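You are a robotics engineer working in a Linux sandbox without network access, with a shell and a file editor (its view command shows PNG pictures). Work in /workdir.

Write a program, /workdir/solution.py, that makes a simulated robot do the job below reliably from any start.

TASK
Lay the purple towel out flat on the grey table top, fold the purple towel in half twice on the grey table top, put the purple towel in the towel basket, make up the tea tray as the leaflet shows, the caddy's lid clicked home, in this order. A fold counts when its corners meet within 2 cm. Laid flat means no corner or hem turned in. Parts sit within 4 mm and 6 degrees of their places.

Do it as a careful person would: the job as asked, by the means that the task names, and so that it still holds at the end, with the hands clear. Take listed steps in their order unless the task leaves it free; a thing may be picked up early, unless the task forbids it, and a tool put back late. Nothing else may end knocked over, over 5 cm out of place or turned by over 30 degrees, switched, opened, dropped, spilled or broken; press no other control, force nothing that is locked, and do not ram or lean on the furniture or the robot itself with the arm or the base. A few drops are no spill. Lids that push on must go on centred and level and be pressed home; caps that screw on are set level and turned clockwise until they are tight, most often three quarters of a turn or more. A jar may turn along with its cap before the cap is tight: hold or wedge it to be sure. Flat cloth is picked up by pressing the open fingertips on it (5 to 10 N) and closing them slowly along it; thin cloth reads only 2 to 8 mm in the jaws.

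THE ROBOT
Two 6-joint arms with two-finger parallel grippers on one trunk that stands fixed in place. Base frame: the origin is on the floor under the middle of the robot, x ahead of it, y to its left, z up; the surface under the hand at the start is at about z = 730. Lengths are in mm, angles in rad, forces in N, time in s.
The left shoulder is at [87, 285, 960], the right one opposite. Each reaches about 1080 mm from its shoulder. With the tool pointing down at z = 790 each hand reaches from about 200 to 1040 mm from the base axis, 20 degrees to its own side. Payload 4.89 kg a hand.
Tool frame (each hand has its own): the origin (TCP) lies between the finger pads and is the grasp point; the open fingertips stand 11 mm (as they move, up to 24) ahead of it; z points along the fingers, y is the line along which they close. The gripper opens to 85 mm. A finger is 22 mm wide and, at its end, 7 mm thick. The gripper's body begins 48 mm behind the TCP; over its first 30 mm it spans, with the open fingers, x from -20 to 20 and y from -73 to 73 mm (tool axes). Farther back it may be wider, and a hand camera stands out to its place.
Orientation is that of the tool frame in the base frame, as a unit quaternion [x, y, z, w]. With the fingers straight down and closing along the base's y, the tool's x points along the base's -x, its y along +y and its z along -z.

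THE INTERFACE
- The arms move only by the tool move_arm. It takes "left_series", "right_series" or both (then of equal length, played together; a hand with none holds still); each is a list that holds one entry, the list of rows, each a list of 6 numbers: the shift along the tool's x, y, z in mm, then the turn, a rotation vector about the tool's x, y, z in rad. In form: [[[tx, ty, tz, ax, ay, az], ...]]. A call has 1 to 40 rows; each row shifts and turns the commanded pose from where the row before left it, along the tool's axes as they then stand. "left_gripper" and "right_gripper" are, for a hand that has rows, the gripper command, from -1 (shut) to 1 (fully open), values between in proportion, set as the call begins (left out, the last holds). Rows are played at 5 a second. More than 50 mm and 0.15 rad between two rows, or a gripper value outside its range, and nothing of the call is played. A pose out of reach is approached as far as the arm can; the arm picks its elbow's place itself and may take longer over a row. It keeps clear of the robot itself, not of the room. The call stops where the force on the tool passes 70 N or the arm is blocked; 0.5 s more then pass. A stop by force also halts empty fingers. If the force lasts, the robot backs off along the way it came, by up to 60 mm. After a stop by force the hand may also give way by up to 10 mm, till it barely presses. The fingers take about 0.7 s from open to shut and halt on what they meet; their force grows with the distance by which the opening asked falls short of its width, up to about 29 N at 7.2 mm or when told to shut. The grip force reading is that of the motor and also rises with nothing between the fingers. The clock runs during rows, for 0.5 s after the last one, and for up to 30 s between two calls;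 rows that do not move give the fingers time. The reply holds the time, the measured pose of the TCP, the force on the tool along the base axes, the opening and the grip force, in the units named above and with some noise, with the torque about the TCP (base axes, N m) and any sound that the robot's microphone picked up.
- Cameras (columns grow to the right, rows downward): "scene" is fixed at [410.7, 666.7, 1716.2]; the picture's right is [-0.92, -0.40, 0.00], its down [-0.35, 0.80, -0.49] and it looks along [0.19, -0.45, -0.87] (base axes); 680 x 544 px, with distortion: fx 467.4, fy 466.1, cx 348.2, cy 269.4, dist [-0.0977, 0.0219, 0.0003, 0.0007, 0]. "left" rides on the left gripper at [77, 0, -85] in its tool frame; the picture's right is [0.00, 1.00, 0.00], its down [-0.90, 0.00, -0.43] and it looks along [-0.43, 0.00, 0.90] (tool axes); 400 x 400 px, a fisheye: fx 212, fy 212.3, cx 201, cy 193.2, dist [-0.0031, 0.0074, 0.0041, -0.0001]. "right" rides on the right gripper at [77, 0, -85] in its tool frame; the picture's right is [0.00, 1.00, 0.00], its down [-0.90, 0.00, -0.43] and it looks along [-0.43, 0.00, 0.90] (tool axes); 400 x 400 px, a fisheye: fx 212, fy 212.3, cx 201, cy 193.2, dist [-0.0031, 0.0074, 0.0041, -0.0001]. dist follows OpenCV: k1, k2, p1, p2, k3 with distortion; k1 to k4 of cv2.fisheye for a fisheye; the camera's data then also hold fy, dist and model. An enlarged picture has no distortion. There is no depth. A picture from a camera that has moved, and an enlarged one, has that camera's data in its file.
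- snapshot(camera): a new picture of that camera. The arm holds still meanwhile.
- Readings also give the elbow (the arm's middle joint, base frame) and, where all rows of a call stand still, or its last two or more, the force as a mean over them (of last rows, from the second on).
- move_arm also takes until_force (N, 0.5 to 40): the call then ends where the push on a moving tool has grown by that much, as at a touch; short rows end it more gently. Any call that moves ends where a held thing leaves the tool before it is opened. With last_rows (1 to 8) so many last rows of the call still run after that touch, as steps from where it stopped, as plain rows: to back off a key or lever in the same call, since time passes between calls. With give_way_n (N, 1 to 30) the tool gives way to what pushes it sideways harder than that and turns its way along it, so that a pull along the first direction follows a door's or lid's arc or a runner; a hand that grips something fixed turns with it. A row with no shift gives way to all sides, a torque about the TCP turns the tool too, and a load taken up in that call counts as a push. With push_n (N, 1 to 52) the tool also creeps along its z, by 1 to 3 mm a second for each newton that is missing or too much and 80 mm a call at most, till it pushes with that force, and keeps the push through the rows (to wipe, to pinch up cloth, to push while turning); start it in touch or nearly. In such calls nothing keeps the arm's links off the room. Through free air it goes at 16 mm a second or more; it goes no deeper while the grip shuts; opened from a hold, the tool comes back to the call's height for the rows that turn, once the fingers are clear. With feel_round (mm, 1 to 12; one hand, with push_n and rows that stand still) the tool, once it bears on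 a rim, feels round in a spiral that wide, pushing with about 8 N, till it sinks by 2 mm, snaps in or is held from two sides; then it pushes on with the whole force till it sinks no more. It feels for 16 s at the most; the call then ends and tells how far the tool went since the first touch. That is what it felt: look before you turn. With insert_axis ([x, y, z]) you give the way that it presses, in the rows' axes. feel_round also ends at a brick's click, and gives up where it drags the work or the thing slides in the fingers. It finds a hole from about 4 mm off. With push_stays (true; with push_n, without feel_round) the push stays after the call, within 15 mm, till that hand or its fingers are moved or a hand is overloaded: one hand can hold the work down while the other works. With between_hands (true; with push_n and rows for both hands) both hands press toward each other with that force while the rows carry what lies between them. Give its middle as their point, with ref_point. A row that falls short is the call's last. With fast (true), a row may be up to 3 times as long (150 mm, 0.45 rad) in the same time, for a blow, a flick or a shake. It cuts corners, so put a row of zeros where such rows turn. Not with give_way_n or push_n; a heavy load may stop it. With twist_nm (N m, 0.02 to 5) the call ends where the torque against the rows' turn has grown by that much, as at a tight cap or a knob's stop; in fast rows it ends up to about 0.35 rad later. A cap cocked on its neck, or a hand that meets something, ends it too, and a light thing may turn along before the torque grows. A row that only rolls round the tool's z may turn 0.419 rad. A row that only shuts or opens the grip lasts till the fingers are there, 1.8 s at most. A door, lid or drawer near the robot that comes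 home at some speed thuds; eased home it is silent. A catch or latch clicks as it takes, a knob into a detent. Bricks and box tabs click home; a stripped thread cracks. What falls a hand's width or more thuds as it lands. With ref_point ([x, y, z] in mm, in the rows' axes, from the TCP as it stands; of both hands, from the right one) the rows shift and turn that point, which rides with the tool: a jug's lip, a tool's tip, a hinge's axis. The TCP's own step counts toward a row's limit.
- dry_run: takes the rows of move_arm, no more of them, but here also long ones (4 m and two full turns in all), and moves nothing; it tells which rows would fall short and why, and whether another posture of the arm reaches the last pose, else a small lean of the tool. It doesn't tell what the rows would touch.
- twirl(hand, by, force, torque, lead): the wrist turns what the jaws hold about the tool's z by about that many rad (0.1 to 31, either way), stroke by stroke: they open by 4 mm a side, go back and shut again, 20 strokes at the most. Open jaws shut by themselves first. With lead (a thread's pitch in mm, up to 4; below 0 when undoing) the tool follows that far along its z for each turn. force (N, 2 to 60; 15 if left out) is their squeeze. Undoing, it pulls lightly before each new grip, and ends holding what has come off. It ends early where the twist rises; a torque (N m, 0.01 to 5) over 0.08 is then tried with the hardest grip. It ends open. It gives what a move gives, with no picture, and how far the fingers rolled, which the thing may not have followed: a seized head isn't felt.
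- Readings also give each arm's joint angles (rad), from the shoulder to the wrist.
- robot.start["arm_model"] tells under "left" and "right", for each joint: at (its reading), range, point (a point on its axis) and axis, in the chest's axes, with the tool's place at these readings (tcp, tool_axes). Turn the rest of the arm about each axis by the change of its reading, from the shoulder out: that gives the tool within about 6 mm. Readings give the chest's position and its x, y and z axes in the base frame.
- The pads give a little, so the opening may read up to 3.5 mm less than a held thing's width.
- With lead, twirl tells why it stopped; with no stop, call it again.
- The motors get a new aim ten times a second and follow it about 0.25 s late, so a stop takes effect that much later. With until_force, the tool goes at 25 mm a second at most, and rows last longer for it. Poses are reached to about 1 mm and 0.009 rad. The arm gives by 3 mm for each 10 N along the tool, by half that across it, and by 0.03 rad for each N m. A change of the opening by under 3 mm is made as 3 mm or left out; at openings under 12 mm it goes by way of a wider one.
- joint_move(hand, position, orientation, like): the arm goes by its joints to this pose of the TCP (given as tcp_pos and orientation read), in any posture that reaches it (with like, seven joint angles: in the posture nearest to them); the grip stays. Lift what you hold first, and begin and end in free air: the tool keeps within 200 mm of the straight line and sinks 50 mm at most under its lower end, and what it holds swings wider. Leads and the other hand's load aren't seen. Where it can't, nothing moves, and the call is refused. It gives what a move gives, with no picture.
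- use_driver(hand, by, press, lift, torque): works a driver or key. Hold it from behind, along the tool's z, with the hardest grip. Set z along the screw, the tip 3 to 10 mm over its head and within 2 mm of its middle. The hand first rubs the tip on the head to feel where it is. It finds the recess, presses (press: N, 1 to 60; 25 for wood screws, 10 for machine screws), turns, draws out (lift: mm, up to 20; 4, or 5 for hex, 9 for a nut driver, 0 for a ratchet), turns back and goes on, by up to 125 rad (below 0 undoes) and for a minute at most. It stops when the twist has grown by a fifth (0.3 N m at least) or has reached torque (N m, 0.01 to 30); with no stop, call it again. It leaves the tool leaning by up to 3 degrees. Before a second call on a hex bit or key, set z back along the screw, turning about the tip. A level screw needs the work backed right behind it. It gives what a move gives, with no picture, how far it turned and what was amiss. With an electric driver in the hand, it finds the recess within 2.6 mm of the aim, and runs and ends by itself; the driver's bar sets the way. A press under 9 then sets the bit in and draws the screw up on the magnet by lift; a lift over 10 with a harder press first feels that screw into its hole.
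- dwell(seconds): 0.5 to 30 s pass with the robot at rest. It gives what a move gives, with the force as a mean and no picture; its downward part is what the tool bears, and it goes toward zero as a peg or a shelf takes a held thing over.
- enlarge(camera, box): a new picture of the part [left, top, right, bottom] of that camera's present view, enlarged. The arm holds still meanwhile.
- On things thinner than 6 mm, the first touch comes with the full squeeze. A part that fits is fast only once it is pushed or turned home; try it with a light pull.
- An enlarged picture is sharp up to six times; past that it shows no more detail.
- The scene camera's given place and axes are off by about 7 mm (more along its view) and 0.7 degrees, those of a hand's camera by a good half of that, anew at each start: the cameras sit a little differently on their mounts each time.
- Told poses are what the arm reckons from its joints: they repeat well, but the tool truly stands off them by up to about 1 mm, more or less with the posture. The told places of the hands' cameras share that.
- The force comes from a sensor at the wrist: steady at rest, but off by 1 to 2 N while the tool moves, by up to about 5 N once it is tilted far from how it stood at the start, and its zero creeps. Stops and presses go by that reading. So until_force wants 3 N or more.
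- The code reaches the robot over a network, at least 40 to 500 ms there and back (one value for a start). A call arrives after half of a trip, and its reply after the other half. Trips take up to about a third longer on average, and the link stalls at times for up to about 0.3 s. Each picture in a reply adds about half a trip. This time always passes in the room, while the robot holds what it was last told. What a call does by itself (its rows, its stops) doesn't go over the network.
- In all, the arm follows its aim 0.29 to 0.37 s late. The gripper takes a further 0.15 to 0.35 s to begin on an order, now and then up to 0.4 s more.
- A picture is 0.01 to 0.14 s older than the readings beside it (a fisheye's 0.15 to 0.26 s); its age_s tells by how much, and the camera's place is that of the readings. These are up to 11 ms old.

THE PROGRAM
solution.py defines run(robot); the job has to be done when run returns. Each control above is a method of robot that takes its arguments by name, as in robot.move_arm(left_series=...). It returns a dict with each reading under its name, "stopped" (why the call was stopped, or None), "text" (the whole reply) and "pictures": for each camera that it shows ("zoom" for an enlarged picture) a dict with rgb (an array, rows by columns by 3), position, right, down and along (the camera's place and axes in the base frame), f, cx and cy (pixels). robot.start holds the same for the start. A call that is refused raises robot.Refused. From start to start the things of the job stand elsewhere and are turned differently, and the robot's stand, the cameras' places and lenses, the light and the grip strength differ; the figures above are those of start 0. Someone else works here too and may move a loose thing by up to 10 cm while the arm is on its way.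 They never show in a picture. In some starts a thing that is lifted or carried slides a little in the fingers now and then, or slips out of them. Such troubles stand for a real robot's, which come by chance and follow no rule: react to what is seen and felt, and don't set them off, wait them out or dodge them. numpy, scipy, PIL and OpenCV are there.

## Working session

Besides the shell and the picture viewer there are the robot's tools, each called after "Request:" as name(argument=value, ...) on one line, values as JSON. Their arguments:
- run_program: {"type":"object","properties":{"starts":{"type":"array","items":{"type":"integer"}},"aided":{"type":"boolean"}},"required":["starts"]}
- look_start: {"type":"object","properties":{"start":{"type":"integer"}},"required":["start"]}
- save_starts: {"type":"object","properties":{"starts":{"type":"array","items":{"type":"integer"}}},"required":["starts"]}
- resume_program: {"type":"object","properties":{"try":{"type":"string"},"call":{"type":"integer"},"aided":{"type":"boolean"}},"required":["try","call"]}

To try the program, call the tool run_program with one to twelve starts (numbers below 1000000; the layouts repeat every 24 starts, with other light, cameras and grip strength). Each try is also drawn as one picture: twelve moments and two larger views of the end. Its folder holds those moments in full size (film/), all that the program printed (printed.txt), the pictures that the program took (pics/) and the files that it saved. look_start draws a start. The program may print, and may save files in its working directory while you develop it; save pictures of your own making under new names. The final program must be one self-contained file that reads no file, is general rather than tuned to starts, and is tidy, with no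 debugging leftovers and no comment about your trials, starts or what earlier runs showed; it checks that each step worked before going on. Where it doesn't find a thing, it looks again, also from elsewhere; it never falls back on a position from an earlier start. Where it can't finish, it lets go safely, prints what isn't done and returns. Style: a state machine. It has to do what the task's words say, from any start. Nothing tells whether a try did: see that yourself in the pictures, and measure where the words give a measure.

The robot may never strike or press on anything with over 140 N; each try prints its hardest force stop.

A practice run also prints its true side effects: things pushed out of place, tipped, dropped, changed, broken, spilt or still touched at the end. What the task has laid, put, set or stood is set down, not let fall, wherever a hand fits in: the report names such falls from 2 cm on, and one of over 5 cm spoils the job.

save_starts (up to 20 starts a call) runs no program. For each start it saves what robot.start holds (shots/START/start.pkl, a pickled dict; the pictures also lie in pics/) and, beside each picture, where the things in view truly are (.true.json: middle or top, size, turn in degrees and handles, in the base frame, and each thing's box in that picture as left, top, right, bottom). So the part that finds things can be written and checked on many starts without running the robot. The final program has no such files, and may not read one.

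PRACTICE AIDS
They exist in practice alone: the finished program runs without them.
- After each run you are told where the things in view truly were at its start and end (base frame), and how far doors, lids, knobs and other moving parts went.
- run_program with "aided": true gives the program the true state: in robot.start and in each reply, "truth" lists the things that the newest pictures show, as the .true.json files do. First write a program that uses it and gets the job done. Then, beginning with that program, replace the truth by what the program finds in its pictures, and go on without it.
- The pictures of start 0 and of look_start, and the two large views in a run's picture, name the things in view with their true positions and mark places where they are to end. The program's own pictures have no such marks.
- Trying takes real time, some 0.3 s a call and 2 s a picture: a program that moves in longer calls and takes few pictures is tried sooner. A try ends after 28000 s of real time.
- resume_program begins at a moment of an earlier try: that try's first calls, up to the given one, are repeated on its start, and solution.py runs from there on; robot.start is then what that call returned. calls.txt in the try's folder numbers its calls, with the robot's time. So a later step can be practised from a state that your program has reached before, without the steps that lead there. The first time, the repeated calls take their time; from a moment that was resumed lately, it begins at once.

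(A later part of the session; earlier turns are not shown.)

```bash
cd /workdir; cat src/a_geometry.py src/a2_view.py
```

```text
"""Fold the purple towel into its basket, then make up the tea tray.

Lengths are in mm and angles in degrees, in the robot's base frame. A tool pose
is [x, y, z, yaw, lean, roll]: with all angles zero the fingers point straight
down and close along y. Lean tips them toward the yawed x, roll toward the yawed y.
"""
from collections import Counter
from dataclasses import dataclass, replace
from itertools import chain, product

import cv2
import numpy as np
from scipy.optimize import least_squares
from scipy.spatial.transform import Rotation

SIDES = ("left", "right")
OTHER = {"left": "right", "right": "left"}
UP = np.array([0.0, 0.0, 1.0])
TOOL_DOWN = np.diag([-1.0, 1.0, -1.0])
CAMERA_ON_TOOL = np.array([77.0, 0.0, -85.0])
FULL_OPEN = 85.0
TABLE_Z = 730.0
TABLE_LENGTH = 1360.0
TABLE_MARGIN = 10.0


class Trouble(Exception):
    """A step did not work and has to be tried afresh."""


class Slip(Trouble):
    """The hand felt something leave its fingers."""


class Replan(Trouble):
    """A step has to be planned anew, but what is known of the table still holds."""


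# ---------------------------------------------------------------- geometry

def unit(vector):
    vector = np.asarray(vector, float)
    return vector / max(np.linalg.norm(vector), 1e-9)


def distance(a, b):
    return float(np.linalg.norm(np.asarray(a, float)[:2] - np.asarray(b, float)[:2]))


def heading(angle):
    angle = np.radians(angle)
    return np.stack([np.cos(angle), np.sin(angle)], -1)


def bearing(vector):
    return float(np.degrees(np.arctan2(vector[1], vector[0])))


def wrap(angle, period=360.0):
    return (angle + period / 2) % period - period / 2


def turned(points, angle):
    """Points (x, y or x, y, z) turned about the vertical."""
    points = np.array(points, float)
    cos, sin = heading(angle)
    points[..., :2] = points[..., :2] @ np.array([[cos, sin], [-sin, cos]])
    return points


def at_height(points, z):
    points = np.asarray(points, float)[..., :2]
    return np.concatenate([points, np.broadcast_to(z, points.shape[:-1])[..., None]], -1)


def segment_gap(points, a, b):
    """Distance of points from the line segment a-b, in plan."""
    offsets = np.asarray(points, float)[..., :2] - a[:2]
    along = b[:2] - a[:2]
    share = np.clip(offsets @ along / max(along @ along, 1e-9), 0, 1)
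    return np.linalg.norm(offsets - share[..., None] * along, axis=-1)


def box_gap(points, centre, yaw, half):
    """Distance of points from a rectangle, in plan; negative inside."""
    excess = np.abs(turned(np.asarray(points, float)[..., :2] - centre[:2], -yaw)) - half
    return np.linalg.norm(np.maximum(excess, 0), axis=-1) + np.minimum(excess.max(-1), 0)


def rotation(vector):
    return cv2.Rodrigues(np.array(vector, float))[0]


def tool_axes(pose):
    yaw, lean, roll = np.radians(pose[3:])
    return rotation([0, 0, yaw]) @ rotation([roll, -lean, 0]) @ TOOL_DOWN


def pose_from(position, axes):
    fingers = axes[:, 2]
    tilt = unit(fingers[:2]) * np.arccos(np.clip(-fingers[2], -1, 1))
    upright = rotation([-tilt[1], tilt[0], 0]) @ axes @ TOOL_DOWN
    yaw = bearing(upright[:2, 0])
    return np.array([*position, yaw, *np.degrees(turned(tilt, -yaw))])


def shifted(pose, shift):
    return np.concatenate([pose[:3] + shift, pose[3:]])


def with_height(pose, z):
    return shifted(pose, UP * (z - pose[2]))


def backed_off(pose, length):
    return shifted(pose, -length * tool_axes(pose)[:, 2])


def carried(pose, start, end):
    """A pose moved along with a thing that goes from one place (x, y, z, yaw) to another."""
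    turn = end[3] - start[3]
    return np.array([*(end[:3] + turned(pose[:3] - start[:3], turn)), pose[3] + turn, *pose[4:]])


def local_point(place, offset):
    """A point given in a thing's own frame, in the base frame."""
    return place[:3] + turned(offset, place[3])


def tips_ahead(width):
    """How far the fingertips stand ahead of the TCP at an opening."""
    return float(np.interp(width, [0, 20, 40, 60, 85], [24, 23.5, 21.5, 18, 11]))


def tip_pose(tip, width, yaw, lean=0.0, roll=0.0):
    """The tool pose that puts the middle of the fingertips at a point."""
    return backed_off(np.array([*tip, yaw, lean, roll], float), tips_ahead(width))


def gripper_points(width):
    """Points on the gripper's hull, in tool axes."""
    half, tip = width / 2, tips_ahead(width)
    rows = [(11, half + 1, tip), (11, half + 7, tip), (8, half + 14, tip - 6),
            (11, half + 7, tip - 20), (8, half + 14, tip - 22), (13, half + 14, tip - 40),
            (15, half + 33, tip - 45), (15, (half + 105) / 2, tip - 68), (15, 71, tip - 88),
            (20, 20, -48), (38, 20, -100), (20, 38, -100), (45, 20, -170), (20, 45, -170)]
    points = [(sx * x, sy * y, z) for x, y, z in rows for sx in (-1, 0, 1) for sy in (-1, 1)]
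    camera = [(63, -93), (85, -82), (100, -110), (-31, -83), (-57, -83)]
    return np.array(points + [(x, y, z) for x, z in camera for y in (-19, 0, 19)], float)


# ------------------------------------------------------------------ pictures

# Colours as a range of hue and a least saturation, both taken against the table's grey.
COLOURS = {"purple": (-100, -35, 0.15), "red": (-30, 15, 0.14), "clay": (5, 32, 0.18),
           "copper": (32, 60, 0.22), "warm": (10, 110, 0.16), "yellow": (55, 110, 0.16),
           "green": (120, 205, 0.11)}
# Greys as a greatest saturation; steel takes on some colour from what it mirrors.
GREYS = {"plain": 0.17, "steel": 0.3}
# Changes across an edge, as weights of red, green and blue.
BRIGHTER = (1 / 3, 1 / 3, 1 / 3)
LESS_RED = (-1, 0.5, 0.5)


class View:
    """A picture with its camera, corrected for how the camera sits on its mount."""

    def __init__(self, picture, mount=np.zeros(6), grey=None):
        self.picture = picture
        self.rgb = np.asarray(picture["rgb"])
        axes = np.array([picture["right"], picture["down"], picture["along"]], float).T
        self.position = picture["position"] + axes @ mount[:3]
        self.axes = axes @ rotation(np.radians(mount[3:]))
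        self.focal = np.array([picture["f"], picture.get("fy", picture["f"])], float)
        self.middle = np.array([picture["cx"], picture["cy"]], float)
        self.fisheye = picture["dist"] if picture.get("model") == "fisheye" else None
        self.tones = np.log(cv2.GaussianBlur(self.rgb.astype(np.float32), (0, 0), 0.8) + 12)
        self.grey = self._commonest_grey() if grey is None else grey
        self.masks = {}

    def _commonest_grey(self):
        tones = self.tones.reshape(-1, 3)
        tones = tones[tones[:, 1] > np.median(tones[:, 1]) - 0.3]
        tints = -np.diff(tones, axis=1)
        tint = np.array([0.05, 0.09])
        for window in (0.22, 0.12, 0.06, 0.04):
            apart = np.linalg.norm(tints - tint, axis=1)
            near = apart <= max(window, apart.min())
            tint = np.median(tints[near], 0)
        return np.median(tones[near, 1]) + np.array([tint[0], 0, -tint[1]])

    def mask(self, colour):
        """Where the picture has one of COLOURS or GREYS, is "dark", or has "no ..." of these."""
        if colour not in self.masks:
            red, green, blue = np.moveaxis(self.tones - self.grey, -1, 0)
            saturation = np.hypot(red - green, green - blue)
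            if colour.startswith("no "):
                found = self.mask(colour[3:]) == 0
            elif colour == "dark":
                found = green < -0.55
            elif colour in GREYS:
                found = saturation < GREYS[colour]
            else:
                first, last, least = COLOURS[colour]
                hue = np.degrees(np.arctan2(green - blue, red - green))
                found = ((hue - first) % 360 < last - first) & (saturation > least)
            self.masks[colour] = found.astype(np.float32)
        return self.masks[colour]

    def project(self, points):
        local = (np.asarray(points, float) - self.position) @ self.axes
        if self.fisheye is None:
            return local[..., :2] / np.maximum(local[..., 2:], 1e-3) * self.focal + self.middle
        off_axis = np.linalg.norm(local[..., :2], axis=-1, keepdims=True) + 1e-9
        angle = np.arctan2(off_axis, local[..., 2:])
        bent = angle * np.polyval([*self.fisheye[::-1], 1], angle ** 2)
        return local[..., :2] / off_axis * bent * self.focal + self.middle

    def sample(self, image, points):
        """An image's values where points appear in it; zero outside of it."""
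        pixels = self.project(points).astype(np.float32).reshape(-1, points.shape[-2], 2)
        image = np.asarray(image, np.float32)
        values = [cv2.remap(image, pixels[first:first + 30000], None, cv2.INTER_LINEAR)
                  for first in range(0, len(pixels), 30000)]
        return np.concatenate(values).reshape(points.shape[:-1] + image.shape[2:])

    def shows(self, points, margin=2):
        pixels = self.project(points)
        return np.all((pixels > margin) & (pixels < self.rgb.shape[0] - 1 - margin), -1)

    def share(self, colour, points):
        """The share of points that have a colour; zero unless half of them are in view."""
        seen = self.shows(points).sum(-1)
        having = self.sample(self.mask(colour), points).sum(-1)
        return np.where(2 * seen >= points.shape[-2], having / np.maximum(seen, 1), 0)

    def edge_strength(self, points, normals, blur, change=None):
        """How clearly the picture changes along the normals (in any way, or in the given one), up to 1."""
        ahead, behind = points + normals * blur, points - normals * blur
        step = self.sample(self.tones, ahead) - self.sample(self.tones, behind)
        step = np.linalg.norm(step, axis=-1) if change is None else step @ change
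        return step / (np.abs(step) + 0.2) * self.shows(ahead) * self.shows(behind)

    def fit(self, shape, place, span, turn_span=0.0, depth_span=None):
        """Move a shape's outline onto the picture's edges, coarse to fine. A place is (x, y, z, yaw).

        Gives the place at its first height, how clear the edges are, and how much
        farther along the line of sight the outline's size says that it is.
        """
        outline, depth_span = shape.outline, depth_span or shape.depth_span
        lift = UP * outline[0, :, 2].mean()
        middle, yaw, depth = place[:3] + lift, place[3], 0.0
        sight = np.linalg.norm(middle - self.position)
        pixel = sight / self.focal[0]
        size = np.linalg.norm(outline[0, :, :2], axis=-1).max()
        step = min(span / 4, 1.2 + size / 100)
        while True:
            turn_step, depth_step = np.degrees(step / size), step * sight / size / 2
            middles = level_grid(middle, span, step, middle[2]).reshape(-1, 3)
            trials = []
            for turn, deeper in product(yaw + ticks(turn_span, turn_step),
                                        depth + ticks(depth_span, depth_step)):
                points, normals = turned(outline, turn)
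                origins = middles + (middles - self.position) * deeper / sight - lift
                scores = self.edge_strength(points + origins[:, None], normals,
                                            max(step * 0.7, pixel), shape.change).mean(-1)
                trials.append((scores.max(), tuple(middles[scores.argmax()]), turn, deeper))
            score, middle, yaw, depth = max(trials)
            if step < 0.2:
                break
            span, turn_span, depth_span = step, min(turn_step, turn_span), min(depth_step, depth_span)
            step /= 2.5
        points, normals = turned(outline, yaw)
        points = points + middle + (middle - self.position) * depth / sight - lift
        clutter = self.edge_strength(points, turned(normals, 90), pixel, shape.change).mean()
        return np.array([*(middle - lift), yaw]), score - clutter, depth

    def find(self, shape, centre, radius, count=1):
        """The best places of a shape round a point (x, y, z of its foot), with their scores."""
        spots = level_grid(centre, radius, shape.spacing, centre[2]).reshape(-1, 3)
        spots = spots[self.shows(spots + UP * shape.outline[0, :, 2].mean())]
        found = []
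        for yaw in np.arange(0, shape.period or 1, shape.turn_step or 1):
            left, merit = spots, np.ones(len(spots))
            for colour, points, least in shape.patches:
                if len(left):
                    share = self.share(colour, turned(points, yaw) + left[:, None])
                    left, merit = left[share >= least], (merit * np.minimum(share / least, 1.25))[share >= least]
            if len(left):
                points, normals = turned(shape.outline, yaw)
                merit *= self.edge_strength(points + left[:, None], normals,
                                            shape.spacing * 0.6, shape.change).mean(-1)
                found += [(value, *spot, yaw) for value, spot in zip(merit, left)]
        found = np.array(sorted(found, reverse=True)).reshape(-1, 5)[:, 1:]
        results = []
        while len(found) and len(results) < count + 2:
            place, score, _ = self.fit(shape, found[0], shape.spacing * 1.2, shape.turn_step)
            results.append((place, score))
            found = found[(np.linalg.norm(found[:, :2] - found[0, :2], axis=1) > shape.spacing * 2.5)
                          | (np.abs(wrap(found[:, 3] - found[0, 3])) > 45)]
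        best = []
        for place, score in sorted(results, key=lambda result: -result[1]):
            if score > shape.least_score and all(distance(place, other) > 40 for other, _ in best):
                best.append((place, score))
        return best[:count]


def ticks(span, step):
    count = np.ceil(span / step - 1e-6)
    return np.linspace(-span, span, int(2 * count + 1))


def level_grid(centre, span, step, z):
    axis = ticks(span, step)
    return at_height(np.stack(np.meshgrid(axis, axis), -1) + centre[:2], z)


def circle(radius, z, centre=(0, 0), count=48):
    """An outline: points and the normals at them."""
    normals = at_height(heading(np.arange(count) * 360 / count), 0.0)
    return np.array([normals * radius + [*centre, z], normals])


def rectangle(half, z, centre=(0, 0), spacing=8.0, corner=3.0):
    sides = []
    for quarter in range(4):
        depth, length = half[quarter % 2], half[1 - quarter % 2] - corner
        along = np.linspace(-length, length, int(2 * length / spacing) + 2)
        sides.append(turned([[(depth, y, z) for y in along], [(1, 0, 0)] * len(along)], 90 * quarter))
    outline = joined(*sides)
    outline[0, :, :2] += centre
    return outline


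def dark_ring(inner, outer, z, centre):
    inside = circle(inner, z, centre, 24)
    return joined(np.array([inside[0], -inside[1]]), circle(outer, z, centre, 24))


def joined(*outlines):
    return np.concatenate(outlines, 1)


def ring(inner, outer, z, count=24):
    """Points spread evenly over a level ring or disc."""
    order = np.arange(count)
    radii = np.sqrt(inner ** 2 + (outer ** 2 - inner ** 2) * (order + 0.5) / count)
    return at_height(heading(order * 137.5) * radii[:, None], z)


def line(start, end, count=8):
    return np.linspace(start, end, count, dtype=float)


@dataclass
class Shape:
    """How a thing looks from above: its edges, and patches of (colour, points, least share)."""

    outline: np.ndarray
    patches: list
    change: tuple = None
    least_score: float = 0.25
    spacing: float = 4.0
    period: float = 0.0
    turn_step: float = 0.0
    depth_span: float = 4.0
```

```bash
cd /workdir; cat src/a3_things.py src/a4_world.py
```

```text
# -------------------------------------------------------------------- things
# Each thing is described in its own frame: the origin is the middle of its foot.

TRAY_HALF = np.array([120.0, 90.0])
TRAY_FLOOR = 8.0
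BASKET_HALF = np.array([105.0, 105.0])
TEAPOT_SEAT, CADDY_SEAT, SWEET_SEAT = (-45, 22), (66, 42), (-62, -60)
CUP_SEATS = ((15, -50), (80, -35))
TOWEL_SIDE = 316.0
LEAFLET_WIDTH = 420.0
HANDLE_SIDES = np.array([line((9 * side, -56, 44), (11.5 * side, -77, 53), 10) for side in (-1, 1)])
BRACKETS = joined(rectangle((45.3, 14.9), 2, spacing=4), rectangle((41, 10.9), 2, spacing=4) * [[[1]], [[-1]]])
BASKET_RIM = joined(rectangle(BASKET_HALF, 28, corner=20), rectangle(BASKET_HALF - 4, 28, corner=20))

SHAPES = {
    "teapot": Shape(joined(circle(27.8, 60), circle(31, 60, count=24)),
                    [("clay", ring(31, 39, 52), 0.55), ("dark", ring(0, 22, 60), 0.5)]),
    "strainer": Shape(joined(circle(23.6, 38), circle(31.2, 38)),
                      [("dark", ring(12, 22, 38), 0.15), ("steel", ring(0, 30, 38), 0.85),
                       ("no dark", ring(25.5, 29.5, 38), 0.6), ("no green", ring(0, 22, 38), 0.7)]),
    "teapot lid": Shape(circle(29, 8),
                        [("clay", ring(0, 25, 10), 0.8), ("no clay", ring(34, 40, 8), 0.7)]),
    "caddy": Shape(joined(circle(22.2, 64.5), circle(24.8, 64.5, count=24)),
                   [("dark", ring(0, 18, 64), 0.8), ("no warm", ring(0, 18, 64), 0.6),
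                    ("warm", circle(27.5, 50, count=24)[0], 0.12)]),
    "inner lid": Shape(joined(circle(25, 8), circle(6.3, 17.5, count=24)),
                       [("yellow", ring(0, 4, 16, 8), 0.6), ("steel", ring(12, 22, 8), 0.7)]),
    "outer lid": Shape(circle(28.7, 31),
                       [("warm", ring(0, 25, 31), 0.6), ("copper", ring(0, 26, 31), 0.2),
                        ("no clay", ring(0, 25, 31), 0.6), ("no warm", ring(40, 46, 20), 0.5)]),
    "cup": Shape(joined(circle(24.8, 56), circle(27.5, 56, count=24)),
                 [("green", ring(17, 26, 56), 0.6), ("no warm", circle(27.5, 50, count=24)[0], 0.92)]),
    "sweet": Shape(rectangle((40, 10), 17, spacing=4),
                   [("yellow", line((-36, 0, 17), (-28, 0, 17), 3), 0.6),
                    ("yellow", line((28, 0, 17), (36, 0, 17), 3), 0.6),
                    ("no yellow", line((-16, 0, 17), (16, 0, 17)), 0.7),
                    ("no yellow", rectangle((54, 25), 10, spacing=20)[0], 0.7)],
                   period=180, turn_step=8),
    "tray": Shape(joined(rectangle(TRAY_HALF, 20, spacing=12),
                         dark_ring(29.2, 33.6, 10, TEAPOT_SEAT), dark_ring(29.8, 34.2, 10, CADDY_SEAT),
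                         *[dark_ring(19.2, 23.5, 10, seat) for seat in CUP_SEATS]),
                  [("red", rectangle(TRAY_HALF - 8, 14, spacing=120, corner=25)[0], 0.55),
                   ("red", rectangle(TRAY_HALF - 6, 16, spacing=30)[0], 0.55),
                   ("no red", rectangle(TRAY_HALF + 12, 16, spacing=30)[0], 0.85)],
                  change=BRIGHTER, least_score=0.2, spacing=8, period=360, turn_step=4, depth_span=0),
    "tray rim": Shape(rectangle(TRAY_HALF, 20, spacing=5),
                      [("red", rectangle(TRAY_HALF - 6, 16, spacing=30)[0], 0.55)], change=LESS_RED, depth_span=0),
    "basket": Shape(BASKET_RIM,
                    [("warm", rectangle(BASKET_HALF - 12, 20, spacing=120, corner=15)[0], 0.85),
                     ("yellow", ring(0, 90, 4), 0.5),
                     ("no warm", rectangle(BASKET_HALF + 14, 20, spacing=30)[0], 0.7)],
                    least_score=0.15, spacing=8, period=90, turn_step=4.5),
    "full basket": Shape(BASKET_RIM,
                         [("purple", ring(0, 60, 20, 8), 0.3),
                          ("warm", rectangle(BASKET_HALF - 6, 24, spacing=30)[0], 0.4),
                          ("no warm", rectangle(BASKET_HALF + 14, 20, spacing=30)[0], 0.7)],
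                         least_score=0.12, spacing=8, period=90, turn_step=4.5),
    "large ring": Shape(dark_ring(29.5, 33.9, 3, (0, 0)), [], change=BRIGHTER),
    "small ring": Shape(dark_ring(19.2, 23.5, 3, (0, 0)), [], change=BRIGHTER),
    "brackets": Shape(BRACKETS[:, np.abs(BRACKETS[0, :, 0]) > 22], [], change=BRIGHTER, least_score=0.15, depth_span=0),
}


@dataclass
class Build:
    """A part's bulk as upright discs (x, y, radius, height), and how the fingers hold it."""

    discs: list
    tip_z: float
    width: float

    def fills(self, opening):
        return abs(opening - self.width) < min(5.0, 0.6 * self.width)


BUILDS = {
    "teapot": Build([(0, 0, 45, 52), (0, 0, 32, 60), (-54, 0, 11, 62),
                     (0, -54, 11, 54), (0, -66, 12, 60), (0, -77, 13, 66)], 46, 5.7),
    "strainer": Build([(0, 0, 32, 38)], 34, 62),
    "teapot lid": Build([(0, 0, 29, 14), (0, 0, 9, 29)], 19, 15.6),
    "caddy": Build([(0, 0, 29, 64)], 30, 58),
    "inner lid": Build([(0, 0, 25, 8), (0, 0, 7, 18)], 9, 12.9),
    "outer lid": Build([(0, 0, 29, 31)], 15, 56.7),
    "cup": Build([(0, 0, 28, 56)], 36, 55),
    "sweet": Build([(x, 0, 12.5, 17) for x in (-30, -15, 0, 15, 30)], 9, 20),
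    "lying cup": Build([(0, 0, 36, 54)], 26, 54),
    "lying caddy": Build([(0, 0, 42, 58)], 29, 58),
}
# Parts that can fall over, as their colour and rings (x, radius) along the level axis from foot to mouth.
# Their builds give the height of that axis.
LYING = {"lying cup": ("green", ((-28, 18), (-12, 24.5), (28, 27.5))),
         "lying caddy": ("warm", ((-32, 29), (10, 29), (32, 24.8)))}


@dataclass(frozen=True)
class Step:
    """A step of the leaflet: what goes where on the tray, how high, and into what.

    A part that touches higher above its place than the slack is not in; the rim is that much above it.
    The play in its socket is used to bring it nearer to its place on the tray.
    """

    kind: str
    seat: tuple
    z: float
    socket: str
    socket_z: float = TRAY_FLOOR
    slack: float = 2.8
    rim: float = 6.5
    play: float = 0.0


LEAFLET = [
    Step("teapot", TEAPOT_SEAT, TRAY_FLOOR, "large ring"),
    Step("strainer", TEAPOT_SEAT, 32, "teapot", slack=7, rim=32, play=0.6),
    Step("teapot lid", TEAPOT_SEAT, 63, "strainer", 32, play=1.5),
    Step("caddy", CADDY_SEAT, TRAY_FLOOR, "large ring"),
    Step("inner lid", CADDY_SEAT, 66, "caddy"),
    Step("outer lid", CADDY_SEAT, 58, "inner lid", 66, slack=7, rim=16.5),
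    Step("cup", CUP_SEATS[0], TRAY_FLOOR, "small ring"),
    Step("cup", CUP_SEATS[1], TRAY_FLOOR, "small ring"),
    Step("sweet", SWEET_SEAT, TRAY_FLOOR, "brackets"),
]


def upright(kind):
    return kind.replace("lying ", "")


def teapot_yaw(view, place):
    """The turn at which the handle's two sides lie on edges with clay between them, or None."""
    yaws = np.arange(0, 360, 0.5)
    sides = np.array([turned(HANDLE_SIDES, yaw) for yaw in yaws]) + place[:3]
    normals = at_height(heading(yaws), 0.0)[:, None, None]
    edges = np.sqrt(view.edge_strength(sides, normals, 1.2).mean(-1).prod(-1))
    scores = edges * view.share("clay", sides.mean(1))
    return yaws[scores.argmax()] if scores.max() > 0.35 else None


def sweet_yaw(view, place):
    """The turn at which the label's first and densest character lies toward -x."""
    patch = at_height(np.stack(np.meshgrid(np.linspace(-20, -12, 17), ticks(7, 0.5)), -1), 17)
    inks = []
    for yaw in (place[3], place[3] + 180):
        light = view.sample(view.tones.mean(-1), turned(patch, yaw) + place[:3])
        ink = light.max(0) - light
        inks.append(ink.mean() / np.sqrt(ink.max() + 1e-6))
    return place[3] + 180 * int(np.argmax(inks))


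def patch_outlines(mask, points):
    """The outlines of the patches in a mask that was sampled at a grid of points."""
    mask = cv2.morphologyEx(mask.astype(np.uint8), cv2.MORPH_CLOSE, np.ones((5, 5), np.uint8))
    contours, _ = cv2.findContours(mask, cv2.RETR_EXTERNAL, cv2.CHAIN_APPROX_NONE)
    return [points[contour[:, 0, 1], contour[:, 0, 0], :2] for contour in contours]


def lying_places(view, kind, centre, radius):
    """Where patches of colour have the silhouette of a part on its side: a list of (place, score)."""
    (colour, rings), z = LYING[kind], BUILDS[kind].tip_z
    surface = np.array([(x, r * cos, z + r * sin) for x, r in rings for cos, sin in heading(np.arange(0, 360, 15))])
    directions = heading(np.arange(0, 360, 10)).T

    def misfit(unknowns, extent):
        rays = local_point(np.insert(unknowns, 2, centre[2]), surface) - view.position
        drawn = view.position + rays * (centre[2] + z - view.position[2]) / rays[:, 2:]
        excess = (drawn[:, :2] @ directions).max(0) - extent
        return excess - np.clip(excess.mean(), -1.5, 1.5)

    found, points = [], level_grid(centre, radius + 50, 1.2, centre[2] + z)
    for patch in patch_outlines(view.sample(view.mask(colour), points) > 0.5, points):
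        if 1500 < area(patch) < 6000 and distance(patch.mean(0), centre) < radius:
            fits = [least_squares(misfit, [*patch.mean(0), yaw], args=[(patch @ directions).max(0)])
                    for yaw in range(0, 360, 45)]
            best = min(fits, key=lambda fit: fit.cost)
            found.append((np.insert(best.x, 2, centre[2]), 1 - best.fun.std() / 2.5))
    return sorted((each for each in found if each[1] > 0.25), key=lambda each: -each[1])


def spot(view, kind, centre, radius, count=1):
    """Where things of a kind are round a point: a list of (place, score)."""
    if kind in LYING:
        return lying_places(view, kind, centre, radius)[:count]
    found = []
    for place, score in view.find(SHAPES[kind], centre, radius, count):
        yaw = {"teapot": teapot_yaw, "sweet": sweet_yaw}.get(kind, lambda *_: place[3])(view, place)
        if yaw is not None:
            found.append((np.array([*place[:3], wrap(yaw)]), score))
    return found


def confirm(view, kind, place, span=8.0, turn_span=0.0):
    """The exact place of a thing that is expected close to a place, or None."""
    if kind in LYING:
        return next((found for found, _ in lying_places(view, kind, place, span + 10)), None)
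    shape = SHAPES[kind]
    place, score = view.fit(shape, place, span, turn_span)[:2]
    for colour, points, least in shape.patches[:1]:
        if view.share(colour, local_point(place, points)) < 0.7 * least:
            return None
    return place if score > shape.least_score else None


def towel_outline(view, centre, z, tray):
    """The outline of the largest purple patch and whether all of it is in view."""
    points = level_grid(centre, 330, 1.5, z)
    purple = (view.sample(view.mask("purple"), points) > 0.5) & (box_gap(points, tray, tray[3], TRAY_HALF) > 0)
    outline = max(patch_outlines(purple, points), key=area, default=None)
    if outline is None or area(outline) < 60 ** 2:
        return None, False
    return outline, bool(view.shows(at_height(outline, z), 4).all())


def area(outline):
    return cv2.contourArea(outline.astype(np.float32))


def depth_inside(outline, points):
    """How far points lie inside an outline; negative outside."""
    contour = outline.astype(np.float32)
    return np.array([cv2.pointPolygonTest(contour, (float(x), float(y)), True) for x, y in points])


# --------------------------------------------------------------------- world

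@dataclass(eq=False)
class Part:
    kind: str
    place: np.ndarray
    step: Step = None

    def discs(self):
        discs = np.array(BUILDS[self.kind].discs, float)
        discs[:, :2] = turned(discs[:, :2], self.place[3]) + self.place[:2]
        discs[:, 3] += self.place[2]
        return discs


def wall_discs(place, half, height):
    points = local_point(place, rectangle(half - 1.5, height, spacing=6, corner=0)[0])
    return np.insert(points, 2, 3.5, axis=1)


class World:
    """Where everything was last seen."""

    def __init__(self):
        self.front = self.left = self.right = None
        self.leaflet = self.tray = self.basket = self.towel = None
        self.parts = []
        self.misses = []

    def missed_yaws(self, kind, place):
        """The yaws at which the fingers have failed to take such a part from this place."""
        return [yaw for missed, where, yaw in self.misses if missed == kind and distance(where, place) < 20]

    def loose_parts(self):
        return [part for part in self.parts if part.step is None]

    def seated(self, step):
        return next((part for part in self.parts if part.step is step), None)

    def top_parts(self):
        """The seated parts that nothing covers."""
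        return list({step.seat: self.seated(step) for step in LEAFLET if self.seated(step)}.values())

    def set_tray(self, place):
        """Note the tray's place; what is seated on it goes along."""
        self.tray = place
        for part in self.parts:
            if part.step is not None:
                part.place = self.seat(part.step)

    def seat(self, step):
        return np.array([*local_point(self.tray, (*step.seat, step.z)), self.tray[3]])

    def towel_discs(self):
        low, high = self.towel.min(0), self.towel.max(0)
        grid = np.mgrid[low[0]:high[0]:20, low[1]:high[1]:20].reshape(2, -1).T
        return np.array([(*point, 14, TABLE_Z + min(30 + depth, 58))
                         for point, depth in zip(grid, depth_inside(self.towel, grid)) if depth > 4]).reshape(-1, 4)

    def discs(self, without=None):
        """Everything on the table as upright discs (x, y, radius, top), but for a part or the "towel"."""
        discs = [wall_discs(self.tray, TRAY_HALF, 20), wall_discs(self.basket, BASKET_HALF, 28)]
        discs += [part.discs() for part in self.parts if part is not without]
        if self.towel is not None and without != "towel":
            discs.append(self.towel_discs())
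        return np.concatenate(discs)

    def clearance(self, discs, pose, width):
        """The gripper's least gap to the discs, the table and the leaflet; height counts triple."""
        points = pose[:3] + gripper_points(width) @ tool_axes(pose).T
        discs = discs[np.linalg.norm(discs[:, :2] - pose[:2], axis=1) < 260]
        beside = np.linalg.norm(points[:, None, :2] - discs[:, :2], axis=-1) - discs[:, 2]
        gap = np.maximum(beside, 3 * (points[:, None, 2] - discs[:, 3])).min(initial=99)
        return min(gap, 3 * (points[:, 2].min() - TABLE_Z), self.leaflet_gap(points).min(),
                   points[:, 1].min() - self.right + 30)

    def leaflet_gap(self, points):
        """How far points are before or beside the leaflet, which leans back."""
        x, y, z = turned(points - self.leaflet[:3], -self.leaflet[3]).T
        return np.maximum(0.45 * z - x - 4, np.abs(y) - LEAFLET_WIDTH / 2 - 12)

    def room(self, discs, spots):
        """How much bare table there is round each spot."""
        gaps = (np.linalg.norm(spots[:, None, :2] - discs[:, :2], axis=-1) - discs[:, 2]).min(1)
        return np.min([gaps, box_gap(spots, self.tray, self.tray[3], TRAY_HALF),
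                       box_gap(spots, self.basket, self.basket[3], BASKET_HALF), self.border_gap(spots)], 0)

    def border_gap(self, points):
        """How far points are from the leaflet's foot and, generously, from the table's edges."""
        x, y = points[:, 0], points[:, 1]
        edges = np.min([x - self.front, self.left - y, y - self.right], 0)
        return np.minimum(edges + 18, self.leaflet_gap(at_height(points, TABLE_Z)))
```

```bash
cd /workdir; cat src/b_rig.py src/c_survey.py
```

```text
# -------------------------------------------------------------------- robot

class Arm:
    """What one arm can reach without changing its posture."""

    ROLL_LIMIT = 166.0

    def __init__(self, side, start):
        model = start["arm_model"][side]
        point, axis = np.array(model["point"]), np.array(model["axis"])
        across = axis[1]

        def in_plane(vector):
            return np.linalg.norm(vector - across * (vector @ across))

        self.base = point[0] + start["chest position"]
        self.offset = (point[5] - point[0]) @ across
        self.span = in_plane(point[3] - point[1]) + in_plane(point[4] - point[3])
        self.wrist_link = abs((point[6] - point[5]) @ axis[5])
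        self.hand_length = abs((model["tcp"] - point[5]) @ axis[6])
        self.right_limit = -520.0

    def posture(self, pose):
        """The forearm's far end, the normal of the arm's plane and the wrist's roll."""
        axes = tool_axes(pose)
        wrist = pose[:3] - self.hand_length * axes[:, 2] - self.base
        sine = np.clip(self.offset / np.hypot(*wrist[:2]), -1, 1)
        across = at_height(heading(bearing(wrist) - np.degrees(np.arcsin(sine)) + 90), 0.0)
        outward = unit(np.cross(axes[:, 2], across))
        roll = np.degrees(np.arctan2(-axes[:, 1] @ outward, -axes[:, 0] @ outward))
        return wrist - self.wrist_link * outward - self.offset * across, across, roll

    def reaches(self, pose, spare=10.0):
        forearm, across, roll = self.posture(pose)
        return bool(178 < np.linalg.norm(forearm) < self.span - spare
                    and abs(roll) < self.ROLL_LIMIT
                    and abs(tool_axes(pose)[:, 2] @ across) < 0.85
                    and self.base[1] + forearm[1] > self.right_limit)

    def within(self, pose):
        """The pose, drawn in toward the shoulder as far as the arm is too short for it."""
        inward = at_height(unit(self.base[:2] - pose[:2]), 0.0)
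        while np.linalg.norm(self.posture(pose)[0]) > self.span - 6 and distance(pose, self.base) > 400:
            pose = shifted(pose, inward * 3)
        return pose

    def unwound(self, pose):
        """The same pose, its yaw counted the way the wrist gets there."""
        _, across, roll = self.posture(pose)
        natural = bearing(across) - 90 + roll
        pose = np.array(pose, float)
        pose[3] = natural + wrap(pose[3] - natural)
        return pose


class Rig:
    """Moves, grips and pictures, in poses of the base frame."""

    SAFE_Z = 885.0
    VIEW_BIAS = 5.0

    def __init__(self, robot):
        self.robot = robot
        self.reading = robot.start
        self.snaps = 0
        self.arms = {side: Arm(side, robot.start) for side in SIDES}
        self.lenses = {side: robot.start["pictures"][side] for side in SIDES}
        self.mounts = {side: np.zeros(6) for side in SIDES}
        self.greys = {side: None for side in SIDES}
        self.rest_poses = {"left": np.array([370.0, 520, 1020, 0, 0, 0]),
                           "right": np.array([370.0, -380, 1020, 0, 0, 0])}
        self.camera_axes = {side: tool_axes(self.pose(side)).T @ View(self.lenses[side]).axes
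                            for side in SIDES}
        # Rows start from the commanded pose, which the measured one misses by a little.
        self.aims = {side: self.pose(side) for side in SIDES}

    def pose(self, side):
        axes = Rotation.from_quat(self.reading[side + "_orientation"]).as_matrix()
        return self.arms[side].unwound(pose_from(self.reading[side + "_tcp_pos"], axes))

    def width(self, side):
        return self.reading[side + "_grip_width"]

    def squeeze(self, side):
        return self.reading[side + "_grip_force"]

    def force(self, side):
        return np.array(self.reading[side + "_contact_force"])

    def move(self, paths, speed=220.0, grip=None, wait=0, **options):
        """Lead each hand through its poses, in step. True if a touch ended the move."""
        paths = {side: [self.arms[side].within(pose) for pose in poses] for side, poses in paths.items()}
        for _ in range(2):
            if self._play(paths, speed, grip, wait, options):
                return True
            paths = {side: poses[-1:] for side, poses in paths.items()
                     if poses and np.linalg.norm(self.pose(side)[:3] - poses[-1][:3]) > 20}
            if not paths or "push_n" in options:
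                return False
            NOTE("ASTRAY", {side: (self.pose(side), poses[-1]) for side, poses in paths.items()})
        raise Trouble(f"the {min(paths)} hand fell short of its goal")

    def _play(self, paths, speed, grip, wait, options):
        tracks = {side: [self.aims[side]] for side in paths}
        for goals in zip(*paths.values()):
            legs = {side: self.arms[side].unwound(goal) - tracks[side][-1]
                    for side, goal in zip(paths, goals)}
            count = max(max(np.linalg.norm(leg[:3]) * 5 / speed,
                            (abs(leg[3]) + np.linalg.norm(leg[4:])) / 8, 1)
                        for leg in legs.values())
            count = int(np.ceil(count))
            for side, leg in legs.items():
                origin = tracks[side][-1]
                tracks[side] += [origin + leg * (i + 1) / count for i in range(count)]
        series = {side: self._rows(track) + [[0.0] * 6] * wait for side, track in tracks.items()}
        for first in range(0, len(next(iter(series.values()))), 40):
            call = dict(options)
            for side, rows in series.items():
                call[side + "_series"] = [rows[first:first + 40]]
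                if grip is not None:
                    call[side + "_gripper"] = float(np.clip(2 * grip / FULL_OPEN - 1, -1, 1))
            self.reading = self.robot.move_arm(**call)
            self.snaps += "heard: snap" in self.reading["text"]
            stopped = self.reading["stopped"]
            for side, track in tracks.items():
                aim, pose = track[min(first + 40, len(track) - 1)], self.pose(side)
                astray = np.linalg.norm(pose - aim) > 4 or stopped or "push_n" in options
                self.aims[side] = pose if astray else aim
            if stopped and ("feel_round" in options and "it sank" in stopped
                            or "until_force" in options and "as was asked" in stopped):
                return True
            if stopped:
                raise (Slip if "left the tool" in stopped else Trouble)(stopped)
        return False

    @staticmethod
    def _rows(track):
        rows = []
        for here, there in zip(track, track[1:]):
            axes = tool_axes(here)
            turn = Rotation.from_matrix(axes.T @ tool_axes(there)).as_rotvec()
            rows.append([float(v) for v in (*(axes.T @ (there[:3] - here[:3])), *turn)])
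        return rows

    def go(self, side, *poses, **options):
        return self.move({side: list(poses)}, **options)

    def grip(self, sides, width, wait=3, **options):
        self.move({side: [] for side in sides}, grip=width, wait=wait, **options)

    def travel(self, goals, **options):
        """Take empty hands to poses, passing over everything on the table."""
        paths = {}
        for side, goal in goals.items():
            here = self.pose(side)
            paths[side] = [with_height(here, max(here[2], self.SAFE_Z)),
                           with_height(goal, max(goal[2], self.SAFE_Z)), goal]
        self.move(paths, **options)

    def rest(self, *sides):
        away = {side: self.rest_poses[side] for side in sides
                if np.linalg.norm(self.pose(side)[:3] - self.rest_poses[side][:3]) > 30}
        if away:
            self.travel(away)

    def withdraw(self):
        """Ease the fingers of a low hand open and draw it out upward."""
        for side in SIDES:
            pose = self.pose(side)
            if pose[2] < self.SAFE_Z - 5:
                self.grip([side], self.width(side) + 12)
                pose = backed_off(pose, 25)
                self.go(side, pose, with_height(pose, self.SAFE_Z + 25), speed=100)

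    def make_way(self, side, *poses):
        """Send the other hand to its rest if it is near where this one is going."""
        other = self.pose(OTHER[side])
        sign = 1 if side == "left" else -1
        if min(sign * (pose[1] - other[1]) for pose in (self.pose(side), *poses)) < 420:
            self.rest(OTHER[side])

    def view_pose(self, side, target, height, offset=(0.0, 0.0)):
        """A pose whose camera looks on a point from as nearly above as the arm allows."""
        arm = self.arms[side]
        inward = np.sign(self.rest_poses[side][1] * 0.5 - target[1])
        steps = [(back, aside) for back in range(0, 440, 30) for aside in range(0, 330, 40)]
        for back, aside in sorted(steps, key=lambda step: np.hypot(*step)):
            aside *= inward
            camera = np.array([target[0] - back + offset[0], target[1] + aside + offset[1],
                               TABLE_Z + height])
            lean, roll = np.degrees(np.arctan2(target[:2] - camera[:2], height))
            pose = np.array([*camera, 0, lean - self.VIEW_BIAS, roll / 2])
            pose = shifted(pose, -tool_axes(pose) @ CAMERA_ON_TOOL)
            if arm.reaches(pose):
                return pose
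        raise Trouble("no place to look from")

    def picture(self, side, target, radius):
        """An enlarged picture of what lies within a radius of a point."""
        pose = self.pose(side)
        axes = tool_axes(pose)
        lens = View(self.lenses[side])
        lens.position, lens.axes = pose[:3] + axes @ CAMERA_ON_TOOL, axes @ self.camera_axes[side]
        middle = lens.project(target)
        size = lens.rgb.shape[0]
        half = lens.focal[0] * np.arctan(radius / np.linalg.norm(target - lens.position))
        half = int(np.clip(half, size / 12, size / 3))
        left, top = (int(v) for v in np.clip(middle - half, 0, size - 2 * half))
        reply = self.robot.enlarge(camera=side, box=[left, top, left + 2 * half, top + 2 * half])
        return self.view(side, reply["pictures"]["zoom"])

    def view(self, side, picture):
        return View(picture, self.mounts[side], self.greys[side])

    def nearer(self, point):
        return min(SIDES, key=lambda side: distance(self.arms[side].base, point))

    def look(self, side, target, radius, height, offset=(0.0, 0.0)):
        target = at_height(target, TABLE_Z + 15)
        pose = self.view_pose(side, target, height, offset)
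        self.make_way(side, pose)
        self.travel({side: pose}, grip=FULL_OPEN, wait=2)
        return self.picture(side, target, radius)


# -------------------------------------------------------------------- survey

class Surveyor:
    """Finds the table and the things on it with the hands' cameras."""

    ROUND_KINDS = ("cup", "caddy", "outer lid", "teapot lid", "strainer", "inner lid")

    def __init__(self, rig, world):
        self.rig, self.world = rig, world
        self.calibrated = set()
        self.reseated = Counter()

    def find_table(self):
        """Learn the table's grey and find its front and left edges; the rest follows from its size."""
        for side, y in (("right", -180), ("left", 320)):
            self.rig.greys[side] = None
            self.rig.greys[side] = self.rig.look(side, np.array([760, y]), 190, 420).grey
        for target in ((540, 660), (540, 520), (540, 800), (640, 660), (440, 660)):
            view = self.rig.look("left", np.array(target), 230, 430)
            across = ticks(230, 1.0)
            front = self._edge(view, [line((x, target[1] - 200, TABLE_Z), (x, target[1] - 90, TABLE_Z), 20)
                                      for x in target[0] + across], np.array([1, 0, 0]))
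            if front is None:
                continue
            left = self._edge(view, [line((front[0] + 20, y, TABLE_Z), (front[0] + 150, y, TABLE_Z), 20)
                                     for y in target[1] + across], np.array([0, -1, 0]))
            if left is not None:
                self.world.front, self.world.left = front[0] + TABLE_MARGIN, left[1] - TABLE_MARGIN
                self.world.right = left[1] - TABLE_LENGTH + TABLE_MARGIN
                self.rig.arms["right"].right_limit = self.world.right + 30
                return
        raise Trouble("the table's corner was not found")

    @staticmethod
    def _edge(view, lines, inward):
        lines = np.array(lines)
        bare = [view.share("plain", lines + inward * depth) * view.share("no dark", lines + inward * depth)
                for depth in (4, 9, -4, -9)]
        scores = view.edge_strength(lines, inward, 1.5).mean(-1) * (np.mean(bare[:2], 0) - np.mean(bare[2:], 0))
        return lines[scores.argmax(), 0] if scores.max() > 0.15 else None

    def sweep(self, nudge):
        """Pictures of the whole table, as (hand, picture, target)."""
        world, shots = self.world, []
        for column, y in enumerate(np.linspace(world.left - 140, world.right + 140, 5)):
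            side = "left" if y > 0 else "right"
            for depth in (130, 400)[::1 if column % 2 == 0 else -1]:
                target = np.array([world.front + depth, y, TABLE_Z])
                view = self.rig.look(side, target, 215, 420 - abs(nudge), (0, nudge))
                shots.append((side, view.picture, target))
        return shots

    def find_leaflet(self, shots):
        """The middle and turn of the standing leaflet's foot: a long, bright edge at the back."""
        world, found = self.world, []
        views = [self.rig.view(side, picture) for side, picture, _ in shots]
        grid = at_height(np.stack(np.meshgrid(ticks(110, 2), ticks(600, 6), indexing="ij"), -1), TABLE_Z)
        for yaw in ticks(10, 1):
            points = turned(grid, yaw) + [world.front + 510, (world.left + world.right) / 2, 0]
            edges = sum(view.edge_strength(points, turned((1, 0, 0), yaw), 3, BRIGHTER) for view in views)
            edges = edges / np.maximum(sum(view.shows(points) for view in views), 1)
            scores = cv2.blur(edges, (int(LEAFLET_WIDTH / 6), 1), borderType=cv2.BORDER_CONSTANT)
            found.append((scores.max(), *points.reshape(-1, 3)[scores.argmax()], yaw))
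        score, *place = max(found)
        NOTE("leaflet", score, np.array(place))
        return np.array(place) if score > 0.2 else None

    def candidates(self, shots, kinds, z=TABLE_Z):
        """Every likely sighting on the table as (score, kind, place), best first."""
        world, found = self.world, []
        for side, picture, target in shots:
            view = self.rig.view(side, picture)
            for kind in kinds:
                for place, score in spot(view, kind, at_height(target, z), 250, 2):
                    if 0 < place[0] - world.front < 570 and world.right < place[1] < world.left:
                        found.append((score, kind, place))
        return sorted(found, key=lambda sighting: -sighting[0])

    def calibrate(self, side, sightings):
        """Learn how a camera sits on its hand by seeing one part from several sides."""
        arm = self.rig.arms[side]
        stations = [(0, 0, 0, 875), (90, 40, -60, 875), (150, 20, 50, 875), (-90, 0, 0, 875), (-60, 30, 0, 1040)]

        def poses(place):
            found = []
            for yaw, x, y, z in stations:
                choices = (np.array([*(place[:2] + turned((x + dx, y + dy), yaw)), z, yaw, 0, 0])
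                           for dx, dy in ((0, 0), (0, 70), (0, -70), (70, 0), (70, 70), (70, -70)))
                found += [pose for pose in choices if arm.reaches(pose)][:1]
            return found

        ranked = sorted((sighting for sighting in sightings if sighting[0] > 0.45),
                        key=lambda sighting: -len(poses(sighting[2])))
        for _, kind, place in ranked[:3]:
            seen = []
            for pose in poses(place):
                self.rig.make_way(side, pose)
                self.rig.travel({side: pose}, wait=3)
                middle = place[:3] + UP * SHAPES[kind].outline[0, :, 2].mean()
                view = View(self.rig.picture(side, middle, 60).picture)
                fitted, score, depth = view.fit(SHAPES[kind], place, 20, depth_span=12)
                if score > 0.25:
                    point = at_height(fitted, middle[2])
                    seen.append((view, point + unit(point - view.position) * depth))
            if len(seen) >= 3:
                mount, misfit = self._solve_mount(seen, middle[2])
                if misfit < 3:
                    self.rig.mounts[side] = mount
                    self.calibrated.add(side)
                    return
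        raise Trouble(f"the {side} camera could not be calibrated")

    @staticmethod
    def _solve_mount(seen, z):
        def misfits(unknowns):
            mount, point = unknowns[:6], at_height(unknowns[6:], z)
            parts = [mount[:3] / 4.0, mount[3:] / 0.45]
            for view, sighted in seen:
                measured = (sighted - view.position) @ view.axes
                expected = ((point - view.position) @ view.axes - mount[:3]) @ rotation(np.radians(mount[3:]))
                far = np.linalg.norm(expected)
                parts += [(unit(measured) * far - expected) / 0.4, [(np.linalg.norm(measured) / far - 1) / 0.012]]
            return np.concatenate(parts)

        result = least_squares(misfits, [0] * 6 + list(seen[0][1][:2]), loss="soft_l1")
        return result.x[:6], np.abs(result.fun[6:]).max()

    def survey(self):
        """Find the tray, the basket, the towel and all loose parts. Gives the kinds not found."""
        world, shots = self.world, []
        if world.front is None:
            self.find_table()
        for nudge, least_score in ((0, 0.36), (90, 0.26)):
            shots += self.sweep(nudge)
            for side in set(SIDES) - self.calibrated:
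                self.calibrate(side, self.candidates(shots, self.ROUND_KINDS))
            missing = self._read(shots, least_score)
            if not missing:
                break
        if {"leaflet", "tray", "basket"} & set(missing):
            raise Trouble("not found: " + ", ".join(missing))
        return missing

    def _read(self, shots, least_score):
        world = self.world
        world.leaflet = self.find_leaflet(shots)
        if world.leaflet is None:
            return ["leaflet"]
        trays = self.candidates(shots, ["tray"])
        baskets = self.candidates(shots, ["basket"]) or self.candidates(shots, ["full basket"])
        NOTE("trays", [round(t[0], 2) for t in trays], "baskets", [round(t[0], 2) for t in baskets])
        if not (trays and baskets):
            return ["basket" if trays else "tray"]
        tray = trays[0][2]
        if world.top_parts():
            # With its rings covered, the tray looks the same either way round.
            tray[3] = world.tray[3] + wrap(tray[3] - world.tray[3], 180)
        world.set_tray(tray)
        world.basket = baskets[0][2]
        outlines = [towel_outline(self.rig.view(side, picture), target, TABLE_Z + 8, world.tray)[0]
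                    for side, picture, target in shots]
        world.towel = max((outline for outline in outlines if outline is not None), key=area, default=None)
        world.parts = [part for part in world.parts if part.step is not None]
        wanted = [step.kind for step in LEAFLET if not world.seated(step)]
        for lying, on_tray in product((False, True), repeat=2):
            kinds = [kind for kind in LYING if upright(kind) in wanted] if lying else set(wanted)
            for score, kind, place in self.candidates(shots, kinds, TABLE_Z + TRAY_FLOOR * on_tray):
                if (upright(kind) in wanted and score > least_score + 0.14 * (on_tray or lying)
                        and (box_gap(place, world.tray, world.tray[3], TRAY_HALF) < 0) == on_tray
                        and all(distance(place, part.place) > 36 for part in world.parts)):
                    world.parts.append(Part(kind, place))
                    wanted.remove(upright(kind))
        return wanted + ["towel"] * (world.towel is None)

    def measure(self, kind, place):
        """The exact place of the tray or the basket, from a close look."""
        view = self.rig.look(self.rig.nearer(place), place, 170, 310)
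        found = confirm(view, kind, place, 12, 3)
        if found is None:
            raise Trouble(f"the {kind} is not where it was")
        return found

    def measure_tray(self):
        self.world.set_tray(self.measure("tray rim", self.world.tray))

    def check_seat(self, part):
        """See that a part which nothing covers sits in its place; if not, it counts as loose again."""
        rig, world, seat = self.rig, self.world, part.place
        view = rig.picture(rig.nearer(world.tray), seat[:3] + UP * 25, 115 if part.kind == "teapot" else 70)
        found = confirm(view, part.kind, seat, 8, 8 * (part.kind == "sweet"))
        KEEP_PART(view, part, seat, found)
        if found is None:
            world.parts.remove(part)
            raise Trouble(f"the {part.kind} is not in its place")
        if part.kind == "teapot":
            found[3] = teapot_yaw(view, found) or found[3]
        askew = abs(wrap(found[3] - seat[3]))
        NOTE("check", part.kind, found[:2] - seat[:2], askew)
        # What is still off after being set anew is most likely an error of measure.
        if distance(found, seat) > 3.9 + self.reseated[part.step] or askew > 5 + self.reseated[part.step] / 2:
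            self.reseated[part.step] += 1
            part.place, part.step = found, None
            raise Replan(f"the {part.kind} sits too far off its place")
```

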